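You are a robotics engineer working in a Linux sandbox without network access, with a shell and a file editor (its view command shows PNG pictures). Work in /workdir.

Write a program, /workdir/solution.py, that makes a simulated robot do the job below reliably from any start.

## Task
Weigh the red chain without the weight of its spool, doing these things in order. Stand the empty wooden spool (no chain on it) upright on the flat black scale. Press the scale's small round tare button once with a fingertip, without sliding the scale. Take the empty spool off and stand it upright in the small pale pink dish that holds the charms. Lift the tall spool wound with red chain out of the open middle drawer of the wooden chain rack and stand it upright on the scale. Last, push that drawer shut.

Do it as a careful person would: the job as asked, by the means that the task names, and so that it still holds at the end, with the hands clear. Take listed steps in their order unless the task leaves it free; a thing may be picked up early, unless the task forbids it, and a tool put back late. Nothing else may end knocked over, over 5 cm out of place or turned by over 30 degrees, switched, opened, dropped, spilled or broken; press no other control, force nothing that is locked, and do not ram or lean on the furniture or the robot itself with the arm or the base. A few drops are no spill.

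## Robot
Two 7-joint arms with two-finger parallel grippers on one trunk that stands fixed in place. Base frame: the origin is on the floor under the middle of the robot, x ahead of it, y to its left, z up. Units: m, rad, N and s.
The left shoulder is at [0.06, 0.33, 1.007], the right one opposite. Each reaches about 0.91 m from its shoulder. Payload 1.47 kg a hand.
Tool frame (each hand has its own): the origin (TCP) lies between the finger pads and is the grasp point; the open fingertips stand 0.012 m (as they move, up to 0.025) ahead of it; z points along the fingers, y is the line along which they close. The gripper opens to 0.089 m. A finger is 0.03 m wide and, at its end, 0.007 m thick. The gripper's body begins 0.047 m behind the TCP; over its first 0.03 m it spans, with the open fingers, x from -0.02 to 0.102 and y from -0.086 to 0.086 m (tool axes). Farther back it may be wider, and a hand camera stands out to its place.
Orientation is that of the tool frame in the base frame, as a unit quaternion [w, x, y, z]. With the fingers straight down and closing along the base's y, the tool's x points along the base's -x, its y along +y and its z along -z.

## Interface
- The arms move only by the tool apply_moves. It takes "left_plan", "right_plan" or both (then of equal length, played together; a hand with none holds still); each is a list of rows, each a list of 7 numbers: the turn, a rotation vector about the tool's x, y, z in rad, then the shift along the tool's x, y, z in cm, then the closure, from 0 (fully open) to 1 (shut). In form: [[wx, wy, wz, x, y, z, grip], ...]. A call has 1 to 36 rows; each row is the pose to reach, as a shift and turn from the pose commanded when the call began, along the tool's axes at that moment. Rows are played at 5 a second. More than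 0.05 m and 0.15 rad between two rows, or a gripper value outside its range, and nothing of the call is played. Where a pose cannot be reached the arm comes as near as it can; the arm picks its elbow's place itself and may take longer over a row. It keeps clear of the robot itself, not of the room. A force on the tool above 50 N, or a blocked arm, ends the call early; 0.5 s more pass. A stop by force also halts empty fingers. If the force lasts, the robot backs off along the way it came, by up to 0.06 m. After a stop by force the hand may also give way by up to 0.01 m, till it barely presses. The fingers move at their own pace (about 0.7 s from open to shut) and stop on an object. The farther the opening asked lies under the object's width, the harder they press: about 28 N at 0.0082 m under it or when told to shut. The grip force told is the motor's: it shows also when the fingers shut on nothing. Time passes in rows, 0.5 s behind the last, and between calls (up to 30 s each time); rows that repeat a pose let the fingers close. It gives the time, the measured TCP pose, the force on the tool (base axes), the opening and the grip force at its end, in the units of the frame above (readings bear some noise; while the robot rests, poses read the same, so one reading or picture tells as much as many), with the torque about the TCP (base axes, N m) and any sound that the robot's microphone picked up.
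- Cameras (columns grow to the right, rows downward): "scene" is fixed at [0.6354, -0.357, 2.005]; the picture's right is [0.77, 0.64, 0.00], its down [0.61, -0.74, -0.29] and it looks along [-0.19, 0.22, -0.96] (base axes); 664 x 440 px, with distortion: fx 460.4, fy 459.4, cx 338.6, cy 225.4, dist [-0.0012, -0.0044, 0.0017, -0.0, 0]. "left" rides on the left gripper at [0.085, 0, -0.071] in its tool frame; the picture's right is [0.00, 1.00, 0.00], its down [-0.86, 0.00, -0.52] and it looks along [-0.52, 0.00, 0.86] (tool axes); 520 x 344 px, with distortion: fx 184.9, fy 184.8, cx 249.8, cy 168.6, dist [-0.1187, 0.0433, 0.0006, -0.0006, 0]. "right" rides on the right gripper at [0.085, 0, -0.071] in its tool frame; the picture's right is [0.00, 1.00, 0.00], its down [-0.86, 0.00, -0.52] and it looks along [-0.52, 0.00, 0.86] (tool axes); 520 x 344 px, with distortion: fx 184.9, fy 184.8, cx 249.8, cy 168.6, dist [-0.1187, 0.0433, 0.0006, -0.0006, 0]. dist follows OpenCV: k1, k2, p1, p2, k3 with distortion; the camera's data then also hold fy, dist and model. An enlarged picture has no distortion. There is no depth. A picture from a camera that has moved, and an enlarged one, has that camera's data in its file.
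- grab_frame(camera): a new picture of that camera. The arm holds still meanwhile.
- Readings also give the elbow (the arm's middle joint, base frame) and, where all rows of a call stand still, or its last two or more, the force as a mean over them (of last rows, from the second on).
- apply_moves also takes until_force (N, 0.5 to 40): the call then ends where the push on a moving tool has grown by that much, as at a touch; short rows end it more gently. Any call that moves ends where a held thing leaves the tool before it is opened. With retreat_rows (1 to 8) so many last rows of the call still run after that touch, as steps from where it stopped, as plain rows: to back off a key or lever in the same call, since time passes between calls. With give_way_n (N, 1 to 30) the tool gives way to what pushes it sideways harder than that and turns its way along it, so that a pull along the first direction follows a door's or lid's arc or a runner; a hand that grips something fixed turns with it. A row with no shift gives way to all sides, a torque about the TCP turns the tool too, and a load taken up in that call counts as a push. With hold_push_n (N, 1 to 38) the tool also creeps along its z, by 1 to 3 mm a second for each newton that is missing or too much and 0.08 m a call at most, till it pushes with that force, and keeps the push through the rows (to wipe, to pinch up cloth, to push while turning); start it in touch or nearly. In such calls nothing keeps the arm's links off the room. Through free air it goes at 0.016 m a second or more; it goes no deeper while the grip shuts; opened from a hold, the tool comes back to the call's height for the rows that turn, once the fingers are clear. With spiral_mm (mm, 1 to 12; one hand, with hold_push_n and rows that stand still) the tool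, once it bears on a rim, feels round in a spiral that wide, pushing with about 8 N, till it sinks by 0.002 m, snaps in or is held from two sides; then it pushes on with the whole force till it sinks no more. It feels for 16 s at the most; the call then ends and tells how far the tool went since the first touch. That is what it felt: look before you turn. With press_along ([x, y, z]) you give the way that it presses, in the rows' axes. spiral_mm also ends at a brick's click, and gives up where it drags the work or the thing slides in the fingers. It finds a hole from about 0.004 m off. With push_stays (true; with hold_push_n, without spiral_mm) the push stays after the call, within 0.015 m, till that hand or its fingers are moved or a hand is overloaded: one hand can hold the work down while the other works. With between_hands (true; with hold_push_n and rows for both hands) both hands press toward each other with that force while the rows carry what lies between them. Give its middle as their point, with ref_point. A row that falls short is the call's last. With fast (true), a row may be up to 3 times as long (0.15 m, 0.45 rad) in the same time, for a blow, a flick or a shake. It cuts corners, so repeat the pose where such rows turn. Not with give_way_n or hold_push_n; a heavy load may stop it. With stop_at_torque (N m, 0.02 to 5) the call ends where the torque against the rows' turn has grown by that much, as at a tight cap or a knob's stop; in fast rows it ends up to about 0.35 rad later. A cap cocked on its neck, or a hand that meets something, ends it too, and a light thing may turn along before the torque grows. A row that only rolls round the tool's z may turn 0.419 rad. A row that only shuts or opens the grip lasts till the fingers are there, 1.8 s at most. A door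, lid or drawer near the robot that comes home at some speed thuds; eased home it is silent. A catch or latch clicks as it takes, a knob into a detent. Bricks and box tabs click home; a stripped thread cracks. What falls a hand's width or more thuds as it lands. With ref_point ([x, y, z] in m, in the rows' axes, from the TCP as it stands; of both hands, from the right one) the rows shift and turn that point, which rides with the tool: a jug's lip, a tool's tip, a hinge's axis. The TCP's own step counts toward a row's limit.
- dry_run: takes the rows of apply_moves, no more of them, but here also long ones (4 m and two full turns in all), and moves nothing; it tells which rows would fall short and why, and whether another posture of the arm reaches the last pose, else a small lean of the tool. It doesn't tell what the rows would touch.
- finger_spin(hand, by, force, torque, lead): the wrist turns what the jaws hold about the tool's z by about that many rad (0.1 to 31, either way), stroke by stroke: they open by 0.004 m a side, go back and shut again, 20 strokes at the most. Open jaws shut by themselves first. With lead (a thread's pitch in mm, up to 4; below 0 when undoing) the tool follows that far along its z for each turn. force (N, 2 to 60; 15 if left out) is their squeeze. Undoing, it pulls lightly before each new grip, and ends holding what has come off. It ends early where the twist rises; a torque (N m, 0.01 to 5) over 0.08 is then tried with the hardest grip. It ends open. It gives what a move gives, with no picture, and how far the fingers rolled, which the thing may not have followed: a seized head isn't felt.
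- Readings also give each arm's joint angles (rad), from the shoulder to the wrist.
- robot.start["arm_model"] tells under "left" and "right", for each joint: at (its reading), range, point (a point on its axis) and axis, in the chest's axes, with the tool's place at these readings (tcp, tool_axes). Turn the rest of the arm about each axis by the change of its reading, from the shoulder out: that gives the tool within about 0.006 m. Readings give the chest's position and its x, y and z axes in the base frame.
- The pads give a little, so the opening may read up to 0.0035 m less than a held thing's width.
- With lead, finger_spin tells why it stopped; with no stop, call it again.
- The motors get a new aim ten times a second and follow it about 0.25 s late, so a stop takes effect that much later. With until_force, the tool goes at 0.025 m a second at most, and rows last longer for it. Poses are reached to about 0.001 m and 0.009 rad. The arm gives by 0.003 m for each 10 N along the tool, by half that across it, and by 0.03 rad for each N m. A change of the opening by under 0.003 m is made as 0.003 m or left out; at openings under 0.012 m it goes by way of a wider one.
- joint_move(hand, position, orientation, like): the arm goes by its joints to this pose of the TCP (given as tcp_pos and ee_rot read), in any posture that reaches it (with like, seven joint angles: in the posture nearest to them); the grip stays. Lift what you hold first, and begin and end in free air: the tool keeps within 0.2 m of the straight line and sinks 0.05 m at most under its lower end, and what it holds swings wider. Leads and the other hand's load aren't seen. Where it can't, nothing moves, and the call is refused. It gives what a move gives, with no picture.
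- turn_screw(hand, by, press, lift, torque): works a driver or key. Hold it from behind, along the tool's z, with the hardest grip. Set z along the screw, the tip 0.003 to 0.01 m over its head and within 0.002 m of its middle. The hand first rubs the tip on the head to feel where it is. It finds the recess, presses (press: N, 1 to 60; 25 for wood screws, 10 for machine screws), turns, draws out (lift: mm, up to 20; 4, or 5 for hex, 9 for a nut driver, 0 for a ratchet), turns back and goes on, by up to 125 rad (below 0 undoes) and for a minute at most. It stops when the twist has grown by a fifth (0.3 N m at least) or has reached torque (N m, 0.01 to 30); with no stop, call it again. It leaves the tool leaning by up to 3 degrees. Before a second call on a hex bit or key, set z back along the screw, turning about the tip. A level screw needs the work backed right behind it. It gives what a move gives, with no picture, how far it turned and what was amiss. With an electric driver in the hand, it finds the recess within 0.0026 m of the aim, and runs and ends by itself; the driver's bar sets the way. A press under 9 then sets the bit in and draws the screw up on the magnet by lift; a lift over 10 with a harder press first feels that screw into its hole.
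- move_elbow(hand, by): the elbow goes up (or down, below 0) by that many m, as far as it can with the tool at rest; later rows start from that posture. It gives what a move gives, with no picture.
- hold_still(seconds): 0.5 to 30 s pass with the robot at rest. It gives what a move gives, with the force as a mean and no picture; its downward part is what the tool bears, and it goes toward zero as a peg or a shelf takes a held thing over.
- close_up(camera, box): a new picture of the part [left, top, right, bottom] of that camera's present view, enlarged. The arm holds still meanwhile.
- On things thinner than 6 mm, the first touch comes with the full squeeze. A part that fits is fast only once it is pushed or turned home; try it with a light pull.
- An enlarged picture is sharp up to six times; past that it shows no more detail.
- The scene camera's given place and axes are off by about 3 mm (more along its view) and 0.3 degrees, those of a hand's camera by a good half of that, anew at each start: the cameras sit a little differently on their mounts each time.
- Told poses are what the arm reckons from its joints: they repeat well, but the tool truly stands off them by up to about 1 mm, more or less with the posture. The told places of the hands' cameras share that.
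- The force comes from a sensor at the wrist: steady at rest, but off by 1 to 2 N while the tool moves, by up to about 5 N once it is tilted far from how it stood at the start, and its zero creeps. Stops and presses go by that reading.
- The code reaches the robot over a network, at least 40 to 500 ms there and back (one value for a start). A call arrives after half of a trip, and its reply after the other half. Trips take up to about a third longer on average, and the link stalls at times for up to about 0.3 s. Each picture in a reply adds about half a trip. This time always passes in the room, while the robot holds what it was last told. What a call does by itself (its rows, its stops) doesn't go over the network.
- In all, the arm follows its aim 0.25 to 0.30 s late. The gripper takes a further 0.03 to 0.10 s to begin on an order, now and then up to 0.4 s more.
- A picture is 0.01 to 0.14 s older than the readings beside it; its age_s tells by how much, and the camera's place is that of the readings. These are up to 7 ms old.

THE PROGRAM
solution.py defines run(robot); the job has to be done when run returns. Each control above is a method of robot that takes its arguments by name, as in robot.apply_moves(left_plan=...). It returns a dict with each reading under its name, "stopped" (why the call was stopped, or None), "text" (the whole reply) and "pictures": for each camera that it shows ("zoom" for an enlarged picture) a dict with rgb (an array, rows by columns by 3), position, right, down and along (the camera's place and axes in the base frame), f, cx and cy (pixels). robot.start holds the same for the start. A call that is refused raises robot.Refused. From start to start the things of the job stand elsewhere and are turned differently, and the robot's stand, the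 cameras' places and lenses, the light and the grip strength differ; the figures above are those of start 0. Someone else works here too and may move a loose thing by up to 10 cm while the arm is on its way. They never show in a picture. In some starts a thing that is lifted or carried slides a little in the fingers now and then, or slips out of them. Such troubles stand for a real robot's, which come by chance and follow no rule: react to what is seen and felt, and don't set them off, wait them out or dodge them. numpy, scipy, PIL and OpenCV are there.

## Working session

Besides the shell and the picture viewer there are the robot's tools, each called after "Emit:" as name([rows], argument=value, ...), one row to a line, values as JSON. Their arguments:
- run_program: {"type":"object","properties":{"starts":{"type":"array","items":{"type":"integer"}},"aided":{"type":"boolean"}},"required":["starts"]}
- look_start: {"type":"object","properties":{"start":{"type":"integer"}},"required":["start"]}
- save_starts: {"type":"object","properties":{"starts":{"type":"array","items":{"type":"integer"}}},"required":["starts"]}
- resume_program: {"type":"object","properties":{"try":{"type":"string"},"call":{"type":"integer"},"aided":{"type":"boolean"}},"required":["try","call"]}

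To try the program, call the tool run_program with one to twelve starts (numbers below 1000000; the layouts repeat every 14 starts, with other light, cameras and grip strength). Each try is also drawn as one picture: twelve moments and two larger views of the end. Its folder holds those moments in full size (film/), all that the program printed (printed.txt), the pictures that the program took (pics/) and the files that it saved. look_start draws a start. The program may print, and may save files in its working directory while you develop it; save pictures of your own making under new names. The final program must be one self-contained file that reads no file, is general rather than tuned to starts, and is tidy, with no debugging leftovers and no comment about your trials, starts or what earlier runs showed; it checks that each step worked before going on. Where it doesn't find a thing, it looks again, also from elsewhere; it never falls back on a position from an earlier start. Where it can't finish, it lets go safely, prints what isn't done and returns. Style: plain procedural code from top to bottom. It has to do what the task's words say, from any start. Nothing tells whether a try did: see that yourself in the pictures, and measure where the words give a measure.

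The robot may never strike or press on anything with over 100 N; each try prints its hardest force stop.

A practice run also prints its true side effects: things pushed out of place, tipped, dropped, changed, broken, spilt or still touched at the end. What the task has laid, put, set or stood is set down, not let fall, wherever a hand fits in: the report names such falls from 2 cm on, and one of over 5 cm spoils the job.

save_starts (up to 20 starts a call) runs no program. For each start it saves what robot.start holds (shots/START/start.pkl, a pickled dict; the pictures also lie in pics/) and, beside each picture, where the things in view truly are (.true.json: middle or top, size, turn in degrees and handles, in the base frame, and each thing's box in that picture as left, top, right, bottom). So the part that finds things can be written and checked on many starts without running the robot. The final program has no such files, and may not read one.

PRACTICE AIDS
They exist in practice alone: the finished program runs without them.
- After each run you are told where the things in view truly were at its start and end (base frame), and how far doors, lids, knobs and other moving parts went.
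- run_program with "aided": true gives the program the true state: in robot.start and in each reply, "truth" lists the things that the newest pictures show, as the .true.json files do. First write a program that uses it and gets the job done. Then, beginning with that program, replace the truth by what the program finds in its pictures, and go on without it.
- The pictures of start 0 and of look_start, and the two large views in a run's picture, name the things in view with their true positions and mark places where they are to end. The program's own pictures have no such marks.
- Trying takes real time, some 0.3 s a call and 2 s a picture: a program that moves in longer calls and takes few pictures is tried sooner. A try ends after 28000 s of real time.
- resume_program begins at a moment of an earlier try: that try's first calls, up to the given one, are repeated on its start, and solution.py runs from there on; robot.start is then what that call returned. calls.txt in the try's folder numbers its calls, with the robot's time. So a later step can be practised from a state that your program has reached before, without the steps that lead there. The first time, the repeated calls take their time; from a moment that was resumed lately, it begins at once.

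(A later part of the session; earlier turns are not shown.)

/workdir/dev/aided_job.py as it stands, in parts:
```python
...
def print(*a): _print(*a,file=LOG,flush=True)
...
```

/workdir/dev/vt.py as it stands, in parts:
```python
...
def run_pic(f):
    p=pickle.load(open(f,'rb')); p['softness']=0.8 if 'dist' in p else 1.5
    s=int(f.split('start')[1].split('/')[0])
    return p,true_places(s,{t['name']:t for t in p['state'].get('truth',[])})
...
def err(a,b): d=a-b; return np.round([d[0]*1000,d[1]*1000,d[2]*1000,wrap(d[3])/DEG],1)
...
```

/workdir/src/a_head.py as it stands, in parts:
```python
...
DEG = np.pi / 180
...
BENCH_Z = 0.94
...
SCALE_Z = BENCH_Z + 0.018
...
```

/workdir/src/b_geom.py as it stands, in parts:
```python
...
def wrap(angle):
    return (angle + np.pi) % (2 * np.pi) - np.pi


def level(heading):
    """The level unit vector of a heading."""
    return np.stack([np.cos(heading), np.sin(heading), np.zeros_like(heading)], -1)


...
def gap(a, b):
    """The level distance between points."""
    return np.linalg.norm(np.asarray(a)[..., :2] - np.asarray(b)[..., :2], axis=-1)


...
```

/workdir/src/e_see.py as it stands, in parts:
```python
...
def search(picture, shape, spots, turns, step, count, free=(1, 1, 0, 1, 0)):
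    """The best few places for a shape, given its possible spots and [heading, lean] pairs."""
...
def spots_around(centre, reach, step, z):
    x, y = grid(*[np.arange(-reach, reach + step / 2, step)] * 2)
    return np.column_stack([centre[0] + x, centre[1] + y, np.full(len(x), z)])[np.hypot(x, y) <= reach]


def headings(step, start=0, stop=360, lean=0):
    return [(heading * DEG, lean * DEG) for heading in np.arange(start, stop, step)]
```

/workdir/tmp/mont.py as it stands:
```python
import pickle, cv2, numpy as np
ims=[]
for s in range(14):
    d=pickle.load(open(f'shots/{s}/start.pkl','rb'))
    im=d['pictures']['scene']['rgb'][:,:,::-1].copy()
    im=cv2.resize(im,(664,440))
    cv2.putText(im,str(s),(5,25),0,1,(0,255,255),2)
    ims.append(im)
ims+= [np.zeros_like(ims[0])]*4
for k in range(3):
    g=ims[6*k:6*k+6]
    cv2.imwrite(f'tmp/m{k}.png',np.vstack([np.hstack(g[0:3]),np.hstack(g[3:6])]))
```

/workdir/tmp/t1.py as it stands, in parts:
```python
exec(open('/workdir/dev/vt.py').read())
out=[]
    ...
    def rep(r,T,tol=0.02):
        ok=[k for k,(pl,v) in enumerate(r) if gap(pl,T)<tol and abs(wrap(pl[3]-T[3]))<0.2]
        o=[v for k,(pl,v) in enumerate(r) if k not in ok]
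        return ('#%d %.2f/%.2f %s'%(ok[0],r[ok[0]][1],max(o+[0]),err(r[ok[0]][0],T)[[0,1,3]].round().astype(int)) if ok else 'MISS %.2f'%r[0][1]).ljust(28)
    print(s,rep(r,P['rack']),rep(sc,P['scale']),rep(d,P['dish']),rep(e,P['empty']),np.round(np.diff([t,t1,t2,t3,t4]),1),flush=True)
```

```bash
cd /workdir && cat dev/aided_job.py dev/fake.py dev/build_aided.sh dev/geo.py dev/mont.py
```

```text
import pickle, time
TRUE={}
LOG=open('log.txt','w')
_print=print
def print(*a): _print(*a,file=LOG,flush=True)
_note=note
def note(reply):
    for t in reply.get('truth',[]): TRUE[t['name']]=dict(t,t=reply.get('t'))
    return _note(reply)
_play=play
def play(robot,hand,poses,**o):
    s=_play(robot,hand,poses,**o)
    print('  %.1f'%now['t'],hand,len(poses),'to',np.round(poses[-1],3),'err',np.round(1000*(hand_frame(hand)[0]-poses[-1][:3]),1),'q',np.round(now[hand+'_joint angles'],1),'F',now[hand+'_wrist_force'],'w',now[hand+'_width'],now[hand+'_grasp_force'],s or '',[l for l in now['text'].split('\n') if 'sound' in l or 'reach' in l or 'hear' in l] or '')
    return s
def proj(p,X):
    X=np.asarray(X,float); d=X-p['position']
    x=d@p['right']/(d@p['along']); y=d@p['down']/(d@p['along'])
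    if 'dist' in p and p['dist'] is not None:
        k1,k2,p1,p2,k3=p['dist']; r=x*x+y*y; s=1+k1*r+k2*r*r+k3*r**3
        x,y=x*s+2*p1*x*y+p2*(r+2*x*x),y*s+p1*(r+2*y*y)+2*p2*x*y
    return np.stack([p['f']*x+p['cx'],p.get('fy',p['f'])*y+p['cy']],-1)
N=[0]
def keep(p,name):
    N[0]+=1; p=dict(p); p['state']={k:v for k,v in now.items() if k not in('text','arm_model')}
    pickle.dump(p,open(f'x_{N[0]:02d}_{name}.pkl','wb'))
def look(robot,cam,name,X=None,m=0.04):
    p=note(robot.grab_frame(camera=cam))['pictures'][cam]; keep(p,name)
    if X is not None:
        H,W=p['rgb'].shape[:2]; half=min(H/2,max(H/12,m*p['f']/((np.array(X)-p['position'])@p['along']))); u,v=proj(p,X)
        u=np.clip(u,half*1.5,W-half*1.5); v=np.clip(v,half,H-half)
        keep(note(robot.close_up(camera=cam,box=[int(k) for k in(u-half*1.5,v-half,u+half*1.5,v+half)]))['pictures']['zoom'],name+'_z')
    old=dict(found); sync()
    for k in('scale','dish'):
        if gap(old[k],found[k])>0.003: print('MOVED',k,old[k],found[k])
    for k in('empty','red'):
        if k!=held.get('name') and gap(old[k]['top'],found[k]['top'])>0.003: print('MOVED',k,old[k],found[k])
NAME={'empty':'empty spool','red':'red enamel chain spool'}
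def sync():
    t=TRUE['bench scale']; found['scale']=np.array([*t['centre'][:2],t['yaw']*DEG])
    found['dish']=np.array([*(TRUE['charm dish'].get('top') or TRUE['charm dish']['centre'])[:2],0.])
    for k,n in NAME.items(): t=TRUE[n]; found[k]=dict(top=np.array([*t['centre'][:2],t['foot_top_z'][0]+SPOOL_H]))
def report(name):
    t=TRUE[NAME[name]]
    s=''
    if held:
        tcp,tool=hand_frame(held['hand']); s=np.round(1000*(t['centre']-tcp)@tool,1)
    print('   TRUTH',name,t['centre'],'tilt',t['tilt'],t['foot_top_z'],'at',t['t'],'in tool',s)

def set_poses(hand,spots,fees,top,grasp_tilt):
    axis=UP@tool_axes(np.array([0,0,0,0,grasp_tilt]))
    spot,swing,lean=grid(np.arange(len(spots)),np.arange(-60,61,20)*DEG,np.array([0,5,10])*DEG)
    poses=pose_for(spots[spot]+np.outer(SPOOL_R*np.sin(lean),UP),top-SPOOL_H*axis,bearing(hand,spots[spot])+swing,grasp_tilt+lean)
    cost=strain(hand,[poses,hover(poses)],STRADDLE,rack_solids())+fees[spot]+lean*3
    return poses[np.argmin(cost)],cost.min()
def goal_spots(goal):
    if goal=='dish': return np.array([[*found['dish'][:2],DISH_FLOOR_Z+CHARM_H]]),np.zeros(1)
    if goal=='scale':
        r,a=grid([0.015,0.03],np.arange(8)*45*DEG); r=np.append(0,r);a=np.append(0,a)
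        return on(found['scale'],PAN_AT,SCALE_Z)+r[:,None]*level(a),r*20
    u,v=grid([-0.02,0.02],[-0.1,-0.13])
    return np.array([on(found['rack'],p,BENCH_Z) for p in zip(u,v)]),np.zeros(4)
def way_out(top):
    return np.array([pose_for(top+(up-SPOOL_H)*UP-back*level(found['rack'][2]),DRAWER_FLANGE_AT-SPOOL_H*UP@tool_axes(np.array([0,0,0,0,DRAWER_TILT])),found['rack'][2],tilt) for back,up,tilt in WAY_OUT])
def plan_carry(name,goal):
    top=found[name]['top']; best=(np.inf,None,None)
    for hand in HANDS:
        if top[2]>TRAY_Z:
            way=way_out(top)
            if easy_posture(hand,way)[1].all():
                c=set_poses(hand,*goal_spots(goal),DRAWER_FLANGE_AT,DRAWER_TILT)[1]+2*max(0,1-easy_posture(hand,way)[0][:,3].min())
                if c<best[0]: best=(c,hand,way[0])
            continue
        for tilt in np.arange(20,51,10)*DEG:
            poses=pose_for(top,FLANGE_AT,bearing(hand,top)+np.arange(-60,61,20)*DEG,tilt)
            cost=strain(hand,[poses,hover(poses)],STRADDLE,rack_solids())
            if not np.isfinite(cost.min()): continue
            c=cost.min()+abs(tilt-30*DEG)*0.5+set_poses(hand,*goal_spots(goal),FLANGE_AT,tilt)[1]
            if c<best[0]: best=(c,hand,poses[np.argmin(cost)])
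    return best
def carry(robot,name,goal):
    for attempt in range(4):
        t0=time.time()
        c,hand,grasp=plan_carry(name,goal); to=goal
        if hand is None: c,hand,grasp=plan_carry(name,'bench'); to='bench'
        print('CARRY',name,to,hand,round(c,2),np.round(grasp,3),round(time.time()-t0,1))
        park(robot,other_hand(hand))
        top=found[name]['top']; drawer=top[2]>TRAY_Z
        if drawer:
            set_width(robot,hand,DRAWER_STRADDLE); way=way_out(top)
            travel(robot,hand,way[-1]); look(robot,hand,'front'); move(robot,hand,way[-2:-1]); look(robot,hand,'red',top,0.05)
            move(robot,hand,way[3:1:-1]); look(robot,hand,'red2',top,0.03); report(name)
            move(robot,hand,way[1::-1],0.005,until_force=6)
        else:
            set_width(robot,hand,STRADDLE); travel(robot,hand,hover(grasp)); look(robot,hand,name,top)
            if gap(top,found[name]['top'])>0.003: continue
            move(robot,hand,[grasp],0.01); look(robot,hand,'open'); report(name)
        set_width(robot,hand,0)
        at=DRAWER_FLANGE_AT if drawer else FLANGE_AT
        held.update(hand=hand,name=name,top=at,axis=UP@tool_axes(grasp))
        look(robot,hand,'held',top,0.03); report(name)
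        if drawer:
            move(robot,hand,way[1:3],0.005); look(robot,hand,'lifted'); report(name); move(robot,hand,way[3:])
        else: move(robot,hand,[shifted(grasp,0,0.02),hover(grasp)],0.01)
        look(robot,hand,'lifted'); report(name)
        for k in range(3):
            pose,c=set_poses(hand,*goal_spots(to),at,grasp[4]); before=goal_spots(to)[0][0]
            print('SET',np.round(pose,3),c)
            ok=holding(hand) and travel(robot,hand,hover(pose))
            look(robot,hand,'over_'+to,before,0.06); report(name)
            if not ok or gap(before,goal_spots(to)[0][0])<0.003: break
        if not ok:
            print('LOST',now['text']); held.clear(); note(robot.hold_still(seconds=2)); look(robot,'scene','lost'); report(name)
            return False
        move(robot,hand,[shifted(pose,0,0.025),shifted(pose,0,0.008)],0.01)
        move(robot,hand,[shifted(pose,0,-0.006)],0.001,until_force=3)
        look(robot,hand,'down'); report(name)
        set_width(robot,hand,STRADDLE); held.clear()
        move(robot,hand,[shifted(pose,0.005,0.02),hover(pose)],0.01)
        look(robot,hand,'placed',before+SPOOL_H*UP); report(name)
        if to==goal: return True
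def tare(robot):
    b=on(found['scale'],BUTTON_AT,BUTTON_Z); best=(np.inf,)
    top=found['empty']['top']
    solids=rack_solids()+[((top[0],top[1],0.),(-.014,.014,-.014,.014,0,top[2]-BENCH_Z,0))]
    for hand in HANDS:
        swing,tilt=grid(np.arange(-60,61,20)*DEG,np.arange(20,51,5)*DEG)
        poses=pose_for(b,FINGERTIP,bearing(hand,b)+swing,tilt)
        cost=strain(hand,[poses,hover(poses)],0,solids)+abs(tilt-25*DEG)*0.5+0.3*gap(hand_frame(hand)[0],b)
        if cost.min()<best[0]: best=(cost.min(),hand,poses[np.argmin(cost)])
    c,hand,pose=best; print('TARE',hand,c,pose)
    park(robot,other_hand(hand)); set_width(robot,hand,FULL_WIDTH)
    travel(robot,hand,hover(pose)); look(robot,hand,'button',on(found['scale'],(0.02,-0.086),SCALE_Z),0.055)
    b=on(found['scale'],BUTTON_AT,BUTTON_Z); pose=pose_for(b,FINGERTIP,pose[3],pose[4])
    set_width(robot,hand,0)
    move(robot,hand,[shifted(pose,0,0.025),shifted(pose,0,0.006)],0.01)
    rows=steps(hand_pose(hand),[shifted(pose,0,-0.008)],0.001)
    rows+=[shifted(rows[-1],0,0.008),shifted(rows[-1],0,0.02)]
    play(robot,hand,rows,until_force=6,retreat_rows=2)
    move(robot,hand,[hover(pose)],0.01); set_width(robot,hand,FULL_WIDTH)
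    look(robot,hand,'tared',on(found['scale'],(0.02,-0.086),SCALE_Z),0.055)
def shut(robot):
    rack=found['rack']; post=on(rack,DRAWER_POST,DRAWER_POST[2]); way=level(rack[2]); best=(np.inf,)
    tip=FINGERTIP*(-1,1,1)
    for hand in HANDS:
        swing,tilt=grid(np.arange(-30,31,10)*DEG,np.arange(45,86,5)*DEG)
        stages=[pose_for(post+way*d,tip,rack[2]+swing,tilt) for d in(-0.06,0.02,DRAWER_TRAVEL+0.01)]
        cost=strain(hand,stages[:1],0,rack_solids())+strain(hand,stages[1:],0,[(rack,s) for s in RACK_SOLIDS[1:]])+abs(swing)+abs(tilt-60*DEG)*0.3
        if cost.min()<best[0]: best=(cost.min(),hand,[s[np.argmin(cost)] for s in stages])
    c,hand,(a,b,e)=best; print('SHUT',hand,c,a)
    park(robot,other_hand(hand)); set_width(robot,hand,FULL_WIDTH); travel(robot,hand,a); look(robot,hand,'post',post,0.08)
    set_width(robot,hand,0)
    for d in(-0.01,0.02,0.06,0.10,0.115): move(robot,hand,[pose_for(post+way*d,tip,a[3],a[4])],0.01)
    move(robot,hand,[e],0.002,until_force=10); print((hand_frame(hand)[0]+hand_frame(hand)[1]@tip-post)@way)
    move(robot,hand,[pose_for(post+way*0.04,tip,a[3],a[4])]); found['pushed']=DRAWER_TRAVEL
    set_width(robot,hand,FULL_WIDTH); look(robot,hand,'shut',post+way*0.125,0.08)
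    park(robot,hand); look(robot,'scene','end')
def run(robot):
    note(robot.start); load_arms(robot.start); closure.update(left=0.,right=0.); sync()
    t=TRUE[NAME['red']]; a=(t['yaw']+90)*DEG
    found['rack']=np.array([*(np.array(t['centre'])-0.151*level(a+np.pi/2))[:2],a]); found['pushed']=0.
    if not carry(robot,'empty','scale'): return
    tare(robot)
    if not carry(robot,'empty','dish'): return
    if not carry(robot,'red','scale'): return
    shut(robot)
# kinematic stand-in for the robot, to test the planning offline
import pickle,json,sys,numpy as np,time
from scipy.spatial.transform import Rotation
def truth(s):
    T={}
    for c in ['scene','left','right']:
        for t in json.load(open(f'/workdir/shots/{s}/pics/000_{c}.true.json'))['things']: T.setdefault(t['name'],t)
    return list(T.values())
def test(s):
    g={}; exec(open('/workdir/solution.py').read(),g)
    st=pickle.load(open(f'/workdir/shots/{s}/start.pkl','rb')); st['truth']=truth(s)
    class R:
        start=st
        def apply_moves(self,**k):
            h='left' if 'left_plan' in k else 'right'; tcp,tool=g['hand_frame'](h); q=np.array([g['now'][h+'_joint angles']])
            for r in k[h+'_plan']:
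                p=tcp+tool@np.array(r[3:6])/100; M=tool@Rotation.from_rotvec(r[:3]).as_matrix()
                pose=np.array([*p,np.arctan2(M[0,1],-M[1,1]),np.arctan2(M[2,0],-M[2,2])]); q,m=g['follow'](h,q,pose[None],5)
            p,M=[a[0] for a in g['forward'](h,q)[:2]]; x,y,z,w=Rotation.from_matrix(M).as_quat()
            return {h+'_tcp_pos':list(p),h+'_ee_rot':[w,x,y,z],h+'_joint angles':list(np.round(q[0],3)),h+'_width':max(0.026,0.0887*(1-r[6])),'stopped':None,'text':''}
    g['look']=lambda *a,**k:None; g['report']=lambda *a:None; g['play']=g['_play']
    sp=g['set_poses']; sw=g['set_width']
    def set_width(robot,hand,w):
        if w>0 and g['held']:
            tcp,tool=g['hand_frame'](hand); top=tcp+tool@g['held']['top']+[0,0,0.006]; g['found'][g['held']['name']]=dict(top=top)
        sw(robot,hand,w)
    g['set_width']=set_width
    g['print']=print; t=time.time()
    try: g['run'](R())
    except g['Stuck'] as e: print('STUCK',e)
    print('== start',s,'took',round(time.time()-t,1))
for s in map(int,sys.argv[1:]): test(s)
cat src/a_head.py src/b_geom.py src/c_plan.py src/d_move.py dev/aided_job.py > solution.py
exec(open('/workdir/dev/base.py').read())
def L(run,name): return pickle.load(open(f'/workdir/runs/{run}/x_{name}.pkl','rb'))
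def ray(p,uv):
    K=np.array([[p['f'],0,p['cx']],[0,p.get('fy',p['f']),p['cy']],[0,0,1]])
    xy=cv2.undistortPointsIter(np.array(uv,float).reshape(-1,1,2),K,np.array(p.get('dist',[0]*5),float),None,None,(3,100,1e-9))[0,0]
    d=p['along']+xy[0]*p['right']+xy[1]*p['down']; return d/np.linalg.norm(d)
def tri(obs):
    A=np.zeros((3,3));b=np.zeros(3)
    for p,uv in obs:
        d=ray(p,uv);M=np.eye(3)-np.outer(d,d);A+=M;b+=M@p['position']
    X=np.linalg.solve(A,b)
    return X,[round(float(np.linalg.norm(proj(p,X)-uv)),1) for p,uv in obs]
def ortho(p,O,a,b,na,nb,res=0.0005,grid=0.02,lab=(0,1)):
    O,a,b=map(lambda v:np.array(v,float),(O,a,b))
    i,j=np.meshgrid(np.arange(int(na/res)),np.arange(int(nb/res)))
    X=O+i[...,None]*res*a+j[...,None]*res*b
    uv=proj(p,X).astype(np.float32)
    im=cv2.remap(p['rgb'][:,:,::-1].copy(),uv[...,0],uv[...,1],cv2.INTER_CUBIC)
    ov=im.copy()
    if grid:
        for k in np.arange(0,na,grid):
            cv2.line(ov,(int(round(k/res)),0),(int(round(k/res)),im.shape[0]),(0,255,0),1); cv2.putText(im,'%d'%round(1000*(O+a*k)[lab[0]]),(int(k/res)+1,12),0,0.38,(0,255,255),1)
        for k in np.arange(0,nb,grid):
            cv2.line(ov,(0,int(round(k/res))),(im.shape[1],int(round(k/res))),(0,255,0),1); cv2.putText(im,'%d'%round(1000*(O+b*k)[lab[1]]),(1,int(k/res)-2),0,0.38,(0,255,255),1)
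    return cv2.addWeighted(im,0.75,ov,0.25,0)
def big(p,k=2,step=20):
    im=cv2.resize(p['rgb'][:,:,::-1].copy(),None,fx=k,fy=k,interpolation=cv2.INTER_CUBIC); ov=im.copy()
    for u in range(0,p['rgb'].shape[1],step):
        x=int((u+.5)*k);cv2.line(ov,(x,0),(x,im.shape[0]),(0,255,0),1); cv2.putText(im,str(u),(x+1,10),0,0.35,(0,255,255),1)
    for v in range(0,p['rgb'].shape[0],step):
        y=int((v+.5)*k);cv2.line(ov,(0,y),(im.shape[1],y),(0,255,0),1); cv2.putText(im,str(v),(0,y-1),0,0.35,(0,255,255),1)
    return cv2.addWeighted(im,0.8,ov,0.2,0)
def things(s):
    T={}
    for c in ['scene','left','right']:
        for t in json.load(open(f'/workdir/shots/{s%14}/pics/000_{c}.true.json'))['things']: T.setdefault(t['name'],t)
    return T
def rackpose(s):
    t=things(s)['red enamel chain spool']; return np.array(t['centre'][:2]+[0]),np.radians(t['yaw']+90)
def torack(p,s):
    o,a=rackpose(s); R=Rot.from_rotvec([0,0,-a]).as_matrix(); p=dict(p)
    p['position']=R@(p['position']-o)
    for k in('right','down','along'): p[k]=R@p[k]
    return p
import sys,cv2,numpy as np,pickle,os
def load(f):
    if f.endswith('.pkl'): return pickle.load(open(f,'rb'))['rgb'][:,:,::-1].copy()
    return cv2.imread(f)
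def mont(fs,out,cols=3,W=664,H=440):
    ims=[]
    for f in fs:
        im=load(f) if isinstance(f,str) else f
        k=min(W/im.shape[1],H/im.shape[0])
        im=cv2.resize(im,(int(im.shape[1]*k),int(im.shape[0]*k)),interpolation=cv2.INTER_AREA if k<1 else cv2.INTER_CUBIC)
        c=np.zeros((H,W,3),np.uint8); c[:im.shape[0],:im.shape[1]]=im
        if isinstance(f,str): cv2.putText(c,os.path.basename(f),(5,18),0,0.55,(0,255,255),1)
        ims.append(c)
    while len(ims)%cols: ims.append(np.zeros((H,W,3),np.uint8))
    cv2.imwrite(out,np.vstack([np.hstack(ims[i:i+cols]) for i in range(0,len(ims),cols)]))
if __name__=='__main__':
    a=sys.argv[1:]
    cols=int(a[0]); W=int(a[1])
    mont(a[2:],'/workdir/tmp/a.png',cols,W,int(W*440/664))
```

```bash
cd /workdir && ls runs/008_start19 | tr '\n' ' '; echo; ls runs; python3 dev/mont.py 3 600 shots/0/pics/000_scene.png shots/4/pics/000_scene.png shots/1/pics/000_scene.png shots/13/pics/000_scene.png shots/9/pics/000_scene.png shots/7/pics/000_scene.png
```

```text
calls.txt film film.png log.txt pics printed.txt solution.py x_01_empty.pkl x_02_empty_z.pkl x_03_open.pkl x_04_held.pkl x_05_held_z.pkl x_06_lifted.pkl x_07_over_scale.pkl x_08_over_scale_z.pkl x_09_down.pkl x_10_placed.pkl x_11_placed_z.pkl x_12_button.pkl x_13_button_z.pkl x_14_tared.pkl x_15_tared_z.pkl x_16_empty.pkl x_17_empty_z.pkl x_18_open.pkl x_19_held.pkl x_20_held_z.pkl x_21_lifted.pkl x_22_over_dish.pkl x_23_over_dish_z.pkl x_24_down.pkl x_25_placed.pkl x_26_placed_z.pkl x_27_front.pkl x_28_red.pkl x_29_red_z.pkl x_30_red2.pkl x_31_red2_z.pkl x_32_held.pkl x_33_held_z.pkl x_34_lifted.pkl x_35_lifted.pkl x_36_over_scale.pkl x_37_over_scale_z.pkl x_38_down.pkl x_39_placed.pkl x_40_placed_z.pkl x_41_post.pkl x_42_post_z.pkl x_43_shut.pkl x_44_shut_z.pkl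 x_45_end.pkl 
002_start0
003_start0
004_start0
004_start1
004_start2
004_start3
004_start4
004_start5
004_start6
005_start0
006_start0
007_start0
007_start1
007_start2
007_start8
008_start17
008_start18
008_start19
008_start20
008_start21
008_start23
008_start24
008_start25
008_start26
008_start27
009_start17
010_start25
```

View /workdir/tmp/a.png

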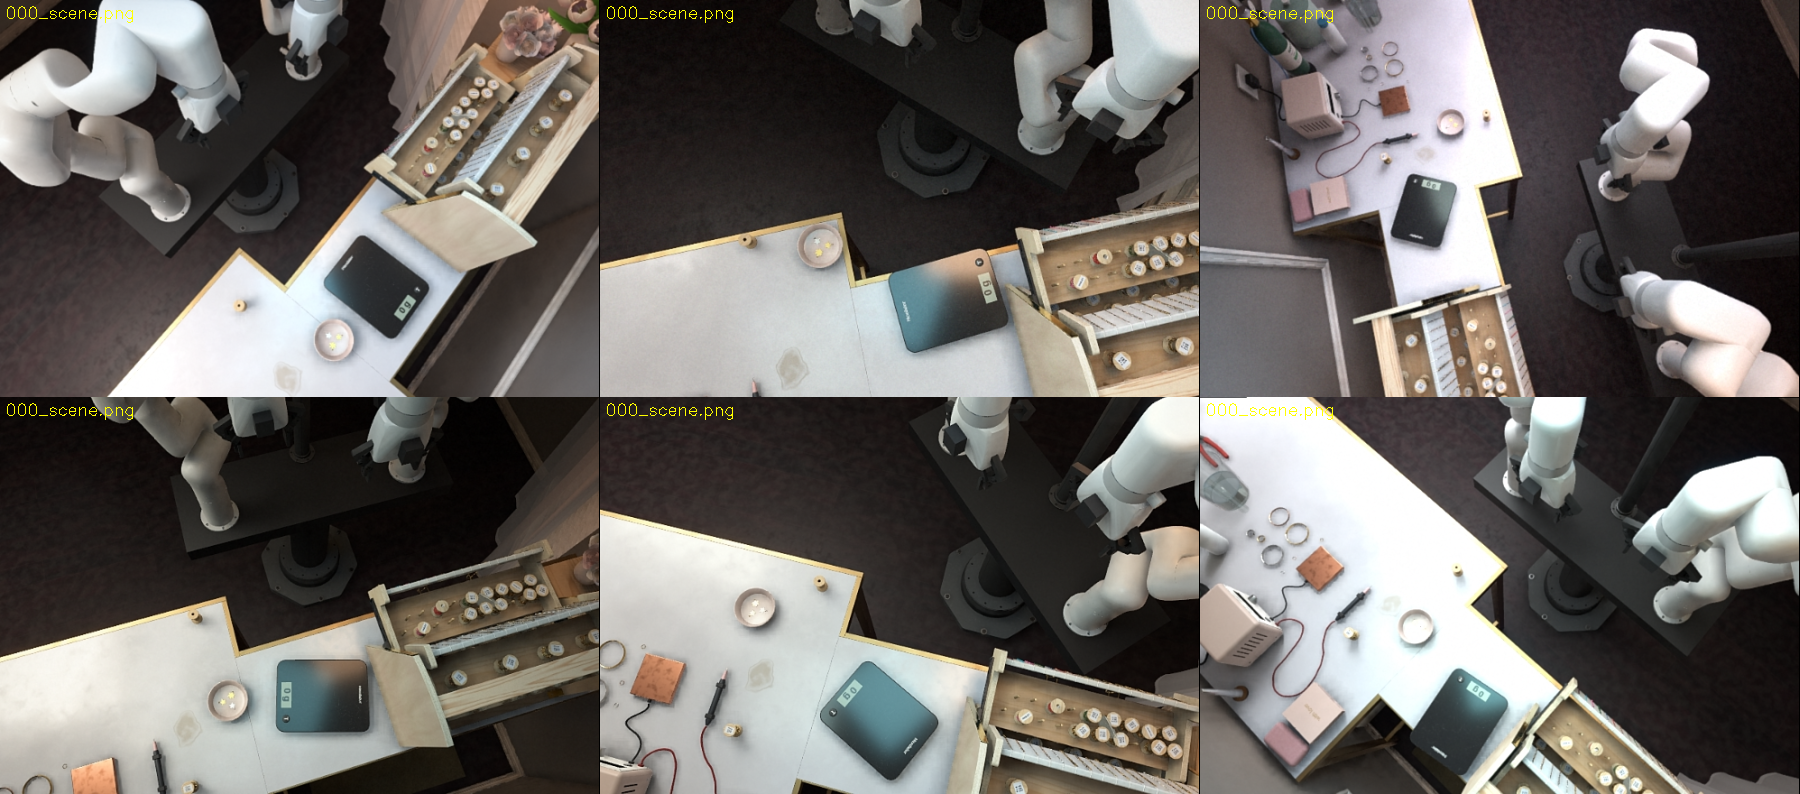

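```bash
cd /workdir && R=runs/008_start19; python3 dev/mont.py 4 480 $R/x_01* $R/x_02* $R/x_04* $R/x_06* $R/x_07* $R/x_10* $R/x_11* $R/x_12* $R/x_22* $R/x_26* $R/x_27* $R/x_28* $R/x_29* $R/x_31* $R/x_35* $R/x_40* $R/x_41* $R/x_43* $R/x_15* $R/x_45*
```

```text
(no output)
```

View /workdir/tmp/a.png

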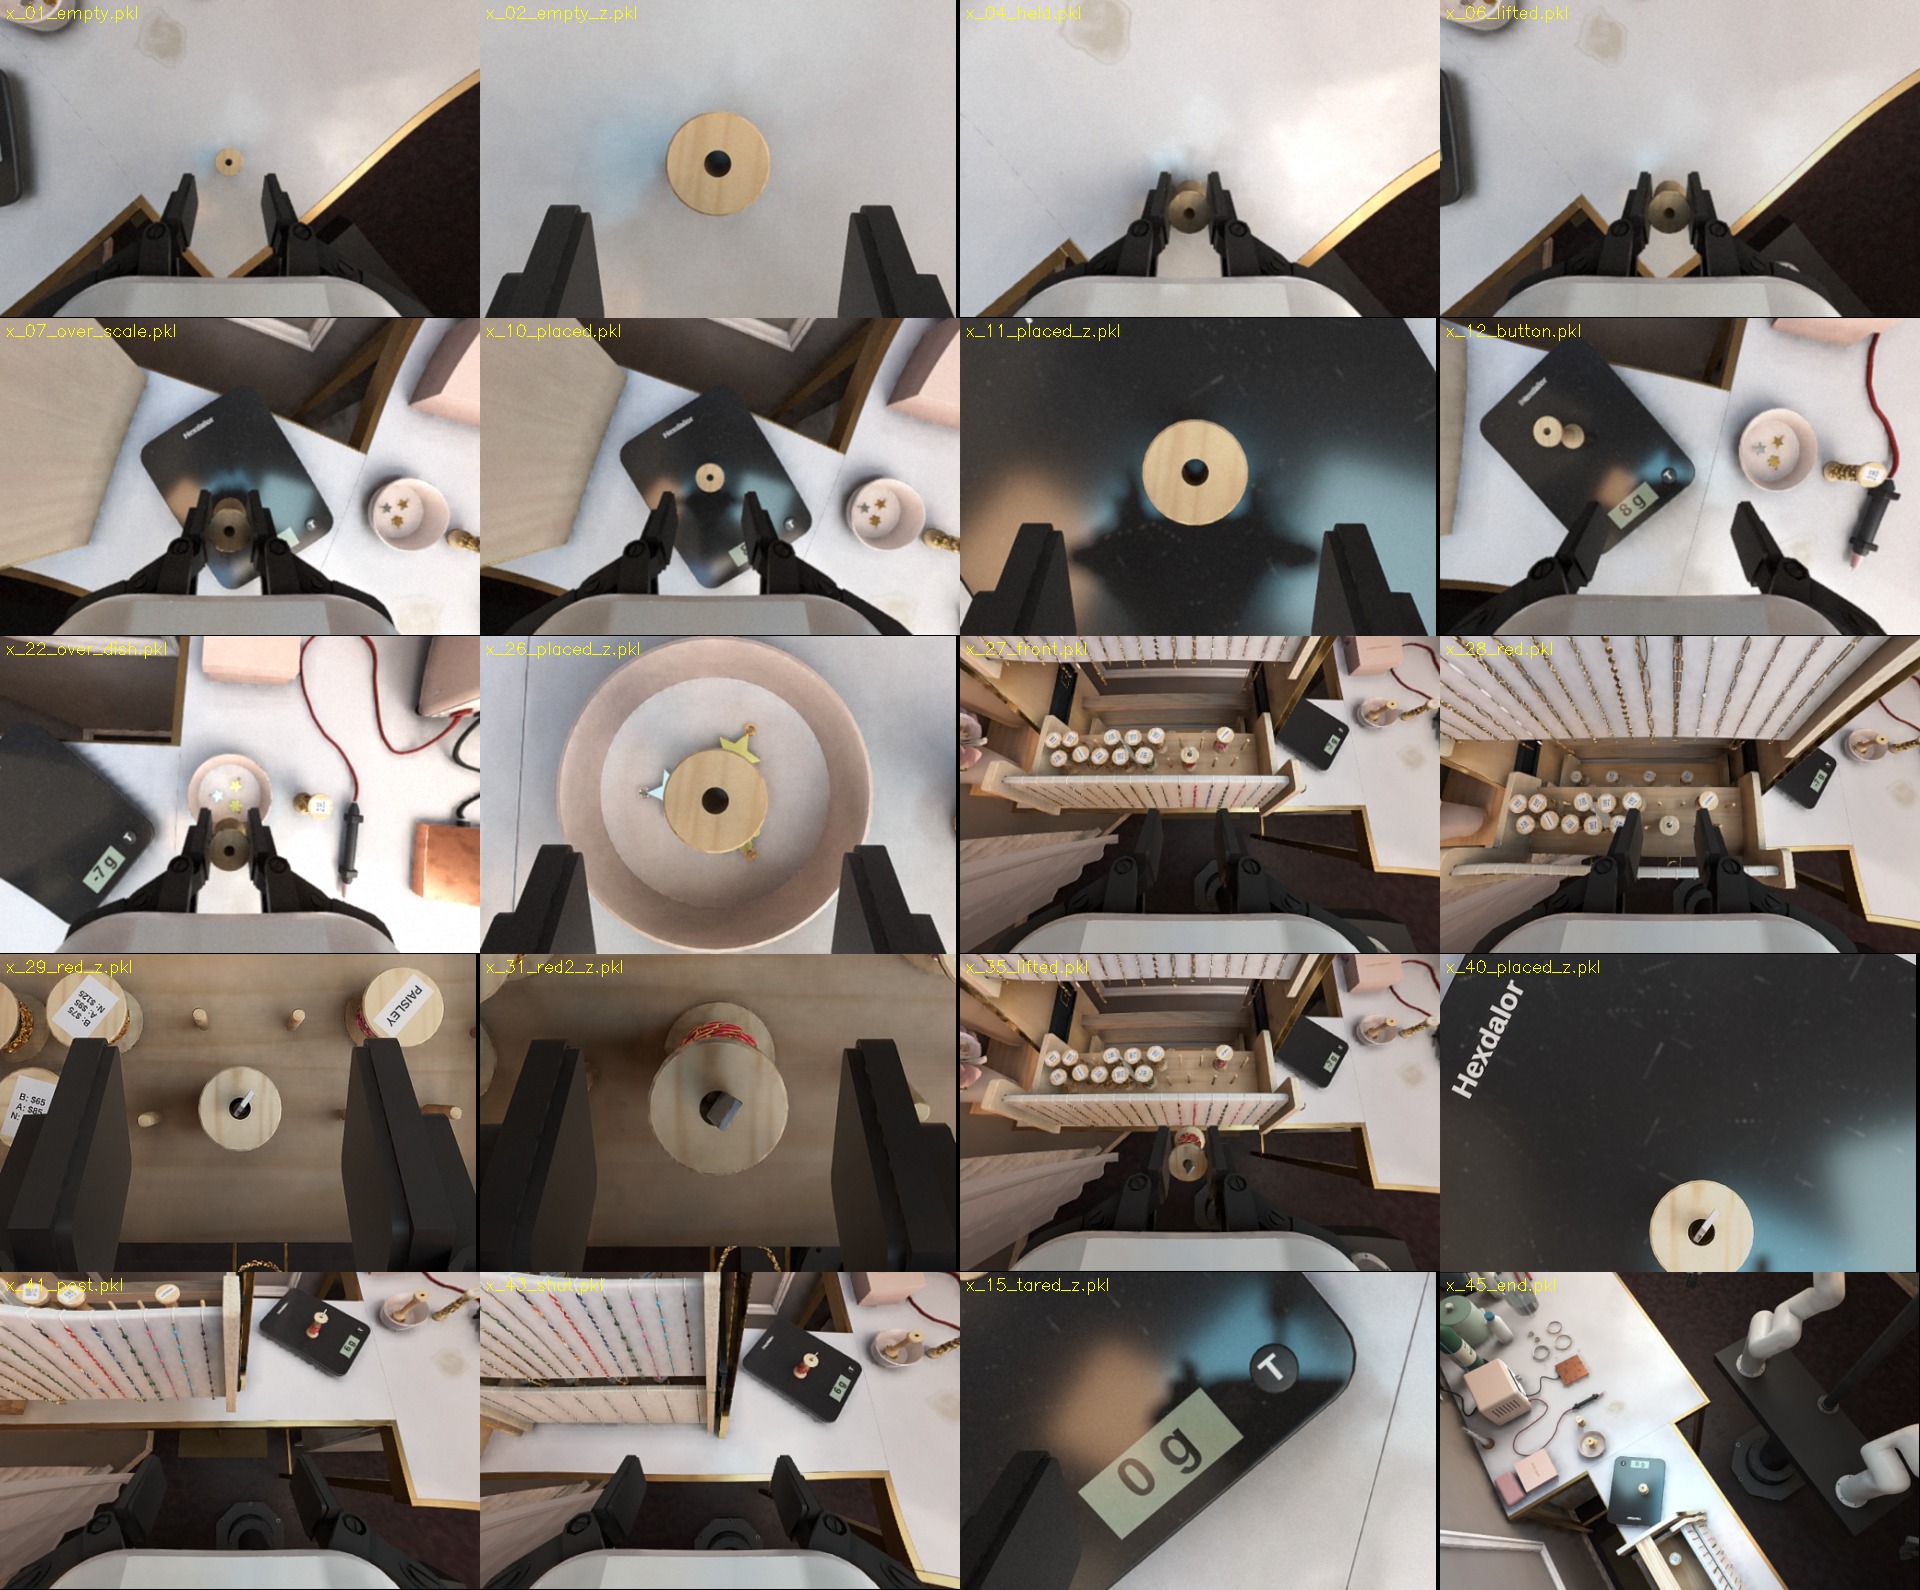

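```bash
cd /workdir && cat > tmp/t2.py <<'EOF'
exec(open('/workdir/dev/vt.py').read())
def rep(r,T,tol=0.012,yaw=True):
    ok=[k for k,(pl,v) in enumerate(r) if gap(pl,T)<tol and (not yaw or abs(wrap(pl[3]-T[3]))<0.2)]
    o=[v for k,(pl,v) in enumerate(r) if k not in ok]
    return ('#%d %.2f/%.2f %s'%(ok[0],r[ok[0]][1],max(o+[0]),err(r[ok[0]][0],T)) if ok else 'MISS %.2f %s'%(r[0][1],err(r[0][0],T))).ljust(44)
kind=sys.argv[1]
for f in sorted(glob.glob('/workdir/runs/00[78]_start*/x_*_%s.pkl'%sys.argv[2])):
    p,P=run_pic(f); t=time.time()
    if kind=='scale': r=search(p,'scale',spots_around(P['scale']+0.023,0.13,0.01,SCALE_Z),headings(6),0.01,4); T=P['scale']
    if kind=='dish': r=search(p,'dish',spots_around(P['dish']+0.023,0.13,0.004,BENCH_Z),[(0,0)],0.004,3,(1,1,0,0,0)); T=P['dish']
    if kind in('empty','red'): T=P[kind]; r=search(p,'face',spots_around(T+0.0123,0.13,0.002,T[2]),[(0,0)],0.002,5,(1,1,0,0,0))
    if kind=='drawer':
        T=P['rack'].copy()
        if sys.argv[2]=='shut': T[:3]+=0.125*level(T[3])
        r=search(p,'drawer',spots_around(T+0.005,0.03,0.004,BENCH_Z),headings(1,T[3]/DEG-3,T[3]/DEG+3.1),0.004,3)
    print(f[14:].ljust(36),rep(r,T),round(time.time()-t,1),flush=True)
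EOF
(python3 tmp/t2.py scale over_scale; python3 tmp/t2.py scale button;python3 tmp/t2.py dish over_dish) > tmp/o1 & (python3 tmp/t2.py empty empty; python3 tmp/t2.py red front; python3 tmp/t2.py red red;python3 tmp/t2.py drawer front; python3 tmp/t2.py drawer post; python3 tmp/t2.py drawer shut) > tmp/o2; wait; cat tmp/o1 tmp/o2
```

```text
007_start0/x_07_over_scale.pkl       #0 0.77/0.32 [-0.2  0.8  0.  -0.5]           0.6
007_start0/x_36_over_scale.pkl       #0 0.73/0.45 [ 3.1 -0.2  0.  -0.1]           0.5
007_start1/x_07_over_scale.pkl       #0 0.54/0.36 [-0.6  5.3  0.   1.2]           0.5
007_start1/x_47_over_scale.pkl       #0 0.54/0.36 [-0.3  4.9  0.   1.4]           0.6
007_start2/x_07_over_scale.pkl       #0 0.60/0.37 [-1.5  0.8  0.  -0.1]           0.4
007_start2/x_36_over_scale.pkl       #0 0.83/0.49 [ 1.4  1.6  0.  -0.5]           0.6
007_start8/x_07_over_scale.pkl       #0 0.68/0.45 [-1.   1.6  0.  -0.1]           0.5
007_start8/x_36_over_scale.pkl       #0 0.59/0.34 [-1.4  1.7  0.   0.8]           0.6
008_start17/x_07_over_scale.pkl      #3 0.23/0.32 [ 1.  -5.   0.  -2.2]           0.5
008_start18/x_07_over_scale.pkl      #0 0.80/0.49 [0.1 1.6 0.  0.6]               0.6
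008_start19/x_07_over_scale.pkl      #0 0.46/0.40 [-0.9  1.   0.  -0.3]           0.5
008_start19/x_36_over_scale.pkl      #0 0.79/0.44 [ 1.1  1.   0.  -0.5]           0.7
008_start20/x_07_over_scale.pkl      #0 0.63/0.45 [ 0.  -0.1  0.   0.2]           0.5
008_start20/x_36_over_scale.pkl      #0 0.62/0.29 [ 1.  -1.   0.   0.2]           0.4
008_start21/x_07_over_scale.pkl      #0 0.47/0.40 [ 3.9 -2.2  0.   0.3]           0.5
008_start21/x_36_over_scale.pkl      #1 0.40/0.41 [ 3.1 -2.2  0.  -0.5]           0.7
008_start23/x_07_over_scale.pkl      #0 0.40/0.40 [-2.2  2.2  0.   0.6]           0.7
008_start24/x_07_over_scale.pkl      #0 0.74/0.46 [-1.   0.8  0.  -0.2]           0.5
008_start25/x_07_over_scale.pkl      #3 0.26/0.35 [ 1.5 -9.8  0.   0.4]           0.5
008_start26/x_07_over_scale.pkl      #0 0.60/0.36 [ 0.3  1.4  0.  -1. ]           0.6
008_start27/x_07_over_scale.pkl      #0 0.75/0.42 [-1.1 -0.5  0.  -0.2]           0.4
008_start27/x_47_over_scale.pkl      #0 0.76/0.43 [-1.3 -0.6  0.  -0.1]           0.4
007_start0/x_12_button.pkl           #0 0.68/0.31 [-0.5  1.   0.  -0.2]           0.3
007_start1/x_12_button.pkl           #0 0.55/0.41 [ 4.6 -0.5  0.  -0.8]           0.3
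007_start2/x_12_button.pkl           #0 0.76/0.45 [-0.2  0.1  0.   0.2]           0.3
007_start8/x_12_button.pkl           #0 0.73/0.43 [0.7 0.3 0.  0.3]               0.3
008_start19/x_12_button.pkl          #0 0.77/0.43 [-0.2  1.9  0.  -0.6]           0.2
008_start20/x_12_button.pkl          #0 0.84/0.49 [-1.1 -0.3  0.   0.3]           0.3
008_start21/x_12_button.pkl          #0 0.72/0.40 [ 2.6 -2.6  0.   0.4]           0.3
008_start23/x_12_button.pkl          #0 0.57/0.36 [-1.7  2.3  0.   0.5]           0.3
008_start24/x_12_button.pkl          #0 0.69/0.43 [-2.1  0.7  0.  -0.1]           0.3
008_start26/x_12_button.pkl          #0 0.53/0.34 [-1.3  3.1  0.  -1.5]           0.3
008_start27/x_12_button.pkl          #0 0.85/0.49 [-0.4 -0.7  0.  -0.3]           0.3
007_start0/x_22_over_dish.pkl        #0 0.58/0.39 [-0.6  1.1  0.   0. ]           0.1
007_start1/x_22_over_dish.pkl        #0 0.39/0.37 [2.3 4.5 0.  0. ]               0.1
007_start2/x_22_over_dish.pkl        #0 0.48/0.38 [-0.7 -0.   0.   0. ]           0.1
007_start8/x_22_over_dish.pkl        #0 0.43/0.30 [-0.3 -0.1  0.   0. ]           0.1
008_start19/x_22_over_dish.pkl       #0 0.41/0.36 [-0.8  2.3  0.   0. ]           0.1
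008_start20/x_22_over_dish.pkl       #0 0.38/0.29 [-0.7  0.   0.   0. ]           0.1
008_start21/x_22_over_dish.pkl       #0 0.44/0.28 [ 2.5 -1.8  0.   0. ]           0.1
008_start23/x_22_over_dish.pkl       #0 0.35/0.33 [-1.2  1.5  0.   0. ]           0.1
008_start24/x_22_over_dish.pkl       #0 0.47/0.35 [1.6 2.1 0.  0. ]               0.1
008_start26/x_22_over_dish.pkl       MISS 0.21 [31.7 14.4  0.   0. ]              0.1
008_start27/x_22_over_dish.pkl       #0 0.50/0.33 [-1.2 -0.3  0.   0. ]           0.1
007_start0/x_01_empty.pkl            #0 0.84/0.38 [-0.2  0.2  0.   0. ]           0.1
007_start0/x_16_empty.pkl            #0 0.90/0.39 [-0.5  0.9  0.   0. ]           0.1
007_start1/x_01_empty.pkl            #0 0.73/0.35 [-0.1  1.3  0.   0. ]           0.2
007_start1/x_16_empty.pkl            #0 0.88/0.43 [-0.5  1.1  0.   0. ]           0.1
007_start2/x_01_empty.pkl            #0 0.80/0.38 [-0.2 -0.   0.   0. ]           0.1
007_start2/x_16_empty.pkl            #0 0.84/0.39 [-0.2 -0.6  0.   0. ]           0.2
007_start8/x_01_empty.pkl            #0 0.81/0.35 [ 1.5 -0.5  0.   0. ]           0.1
007_start8/x_16_empty.pkl            #0 0.88/0.35 [0.4 2.4 0.  0. ]               0.1
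008_start17/x_01_empty.pkl           #0 0.80/0.40 [-0.3  0.6  0.   0. ]           0.2
008_start18/x_01_empty.pkl           #0 0.83/0.38 [ 0.5 -0.7  0.   0. ]           0.2
008_start19/x_01_empty.pkl           #0 0.81/0.36 [0.6 1.2 0.  0. ]               0.1
008_start19/x_16_empty.pkl           #0 0.90/0.40 [-0.7  1.6  0.   0. ]           0.1
008_start20/x_01_empty.pkl           #0 0.82/0.35 [-1.1 -0.4  0.   0. ]           0.1
008_start20/x_16_empty.pkl           #0 0.78/0.36 [-0.4  1.3  0.   0. ]           0.1
008_start21/x_01_empty.pkl           #0 0.83/0.39 [ 0.5 -2.9  0.   0. ]           0.1
008_start21/x_16_empty.pkl           #0 0.87/0.39 [ 3.8 -0.3  0.   0. ]           0.1
008_start23/x_01_empty.pkl           #0 0.79/0.33 [1.6 1.5 0.  0. ]               0.2
008_start23/x_16_empty.pkl           #0 0.76/0.49 [-1.2  2.7  0.   0. ]           0.1
008_start24/x_01_empty.pkl           #0 0.84/0.37 [1.6 1.8 0.  0. ]               0.1
008_start24/x_16_empty.pkl           #0 0.89/0.36 [-0.4  1.3  0.   0. ]           0.2
008_start25/x_01_empty.pkl           #0 0.77/0.39 [ 0.4 -0.9  0.   0. ]           0.1
008_start26/x_01_empty.pkl           #0 0.84/0.38 [3.3 0.9 0.  0. ]               0.1
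008_start26/x_16_empty.pkl           #0 0.96/0.35 [1.6 3.3 0.  0. ]               0.1
008_start27/x_01_empty.pkl           #0 0.77/0.41 [-0.6 -0.8  0.   0. ]           0.1
008_start27/x_16_empty.pkl           #0 0.93/0.42 [-0.5 -1.   0.   0. ]           0.2
007_start0/x_27_front.pkl            #0 0.84/0.80 [3.2 0.7 0.  0. ]               0.2
007_start1/x_27_front.pkl            MISS 0.83 [ 32.3 125.3   0.    0. ]          0.1
007_start2/x_27_front.pkl            #0 0.88/0.77 [1.3 2.4 0.  0. ]               0.2
007_start8/x_27_front.pkl            #0 0.84/0.79 [0.9 1.1 0.  0. ]               0.1
008_start19/x_27_front.pkl           #0 0.88/0.78 [1.4 0.8 0.  0. ]               0.1
008_start20/x_27_front.pkl           #0 0.83/0.79 [ 0.2 -0.2  0.   0. ]           0.2
008_start21/x_27_front.pkl           #0 0.81/0.77 [ 4.4 -1.4  0.   0. ]           0.2
008_start27/x_27_front.pkl           #0 0.85/0.80 [1.  0.9 0.  0. ]               0.1
007_start0/x_28_red.pkl              #0 0.90/0.76 [2.8 0.7 0.  0. ]               0.1
007_start1/x_28_red.pkl              #0 0.89/0.79 [1.5 3.1 0.  0. ]               0.1
007_start1/x_41_red.pkl              #0 0.65/0.38 [0.1 1.4 0.  0. ]               0.1
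007_start2/x_28_red.pkl              #0 0.93/0.70 [0.7 3.1 0.  0. ]               0.2
007_start8/x_28_red.pkl              #0 0.87/0.74 [1.1 1.  0.  0. ]               0.1
008_start19/x_28_red.pkl             #0 0.89/0.76 [1.1 1.2 0.  0. ]               0.1
008_start20/x_28_red.pkl             #0 0.89/0.77 [-0.3 -0.1  0.   0. ]           0.1
008_start21/x_28_red.pkl             #0 0.92/0.78 [ 4.4 -1.1  0.   0. ]           0.1
008_start27/x_28_red.pkl             #0 0.89/0.78 [1.  1.8 0.  0. ]               0.2
008_start27/x_41_red.pkl             #0 0.69/0.42 [-0.  -0.6  0.   0. ]           0.2
007_start0/x_27_front.pkl            #0 0.90/0.73 [3.7 1.1 0.  0.1]               0.1
007_start1/x_27_front.pkl            #0 0.77/0.68 [2.6 6.6 0.  0.3]               0.1
007_start2/x_27_front.pkl            #0 0.85/0.69 [ 0.7  3.1  0.  -0.2]           0.0
007_start8/x_27_front.pkl            #0 0.81/0.69 [-0.3  2.2  0.  -0. ]           0.0
008_start19/x_27_front.pkl           #0 0.77/0.71 [ 1.5  1.8  0.  -0.1]           0.1
008_start20/x_27_front.pkl           #0 0.87/0.69 [0.9 0.1 0.  0.2]               0.1
008_start21/x_27_front.pkl           #0 0.83/0.70 [ 5.  -0.   0.   0.1]           0.1
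008_start27/x_27_front.pkl           #0 0.91/0.72 [ 0.9  2.5  0.  -0.2]           0.0
007_start0/x_41_post.pkl             #0 0.53/0.44 [-0.6  1.1  0.   0.4]           0.1
007_start1/x_52_post.pkl             #1 0.39/0.41 [-7.4 -1.1  0.  -1.5]           0.1
007_start2/x_41_post.pkl             #0 0.51/0.42 [-0.4  2.7  0.   0.9]           0.1
007_start8/x_41_post.pkl             #0 0.54/0.46 [-1.3 -0.8  0.   0.4]           0.1
008_start19/x_41_post.pkl            #0 0.42/0.39 [-3.3 -2.4  0.  -2.3]           0.1
008_start21/x_41_post.pkl            #0 0.55/0.47 [-4.2  1.6  0.   0.5]           0.1
008_start27/x_52_post.pkl            #0 0.54/0.41 [-3.   1.1  0.   0.4]           0.1
007_start0/x_43_shut.pkl             #0 0.50/0.47 [-8.3 -2.1  0.  -2.1]           0.1
007_start1/x_54_shut.pkl             #1 0.38/0.42 [-7.5  2.   0.   1.1]           0.1
007_start2/x_43_shut.pkl             #0 0.50/0.48 [-1.2  2.3  0.   0.4]           0.1
007_start8/x_43_shut.pkl             MISS 0.43 [  4.5 -17.    0.   -3.8]          0.1
008_start19/x_43_shut.pkl            #2 0.36/0.41 [-1.3  2.1  0.   1.5]           0.1
008_start21/x_43_shut.pkl            #0 0.57/0.57 [-10.1  -1.3   0.   -1.7]       0.1
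008_start27/x_54_shut.pkl            #2 0.47/0.48 [-8.5 -1.7  0.  -2. ]           0.1
```

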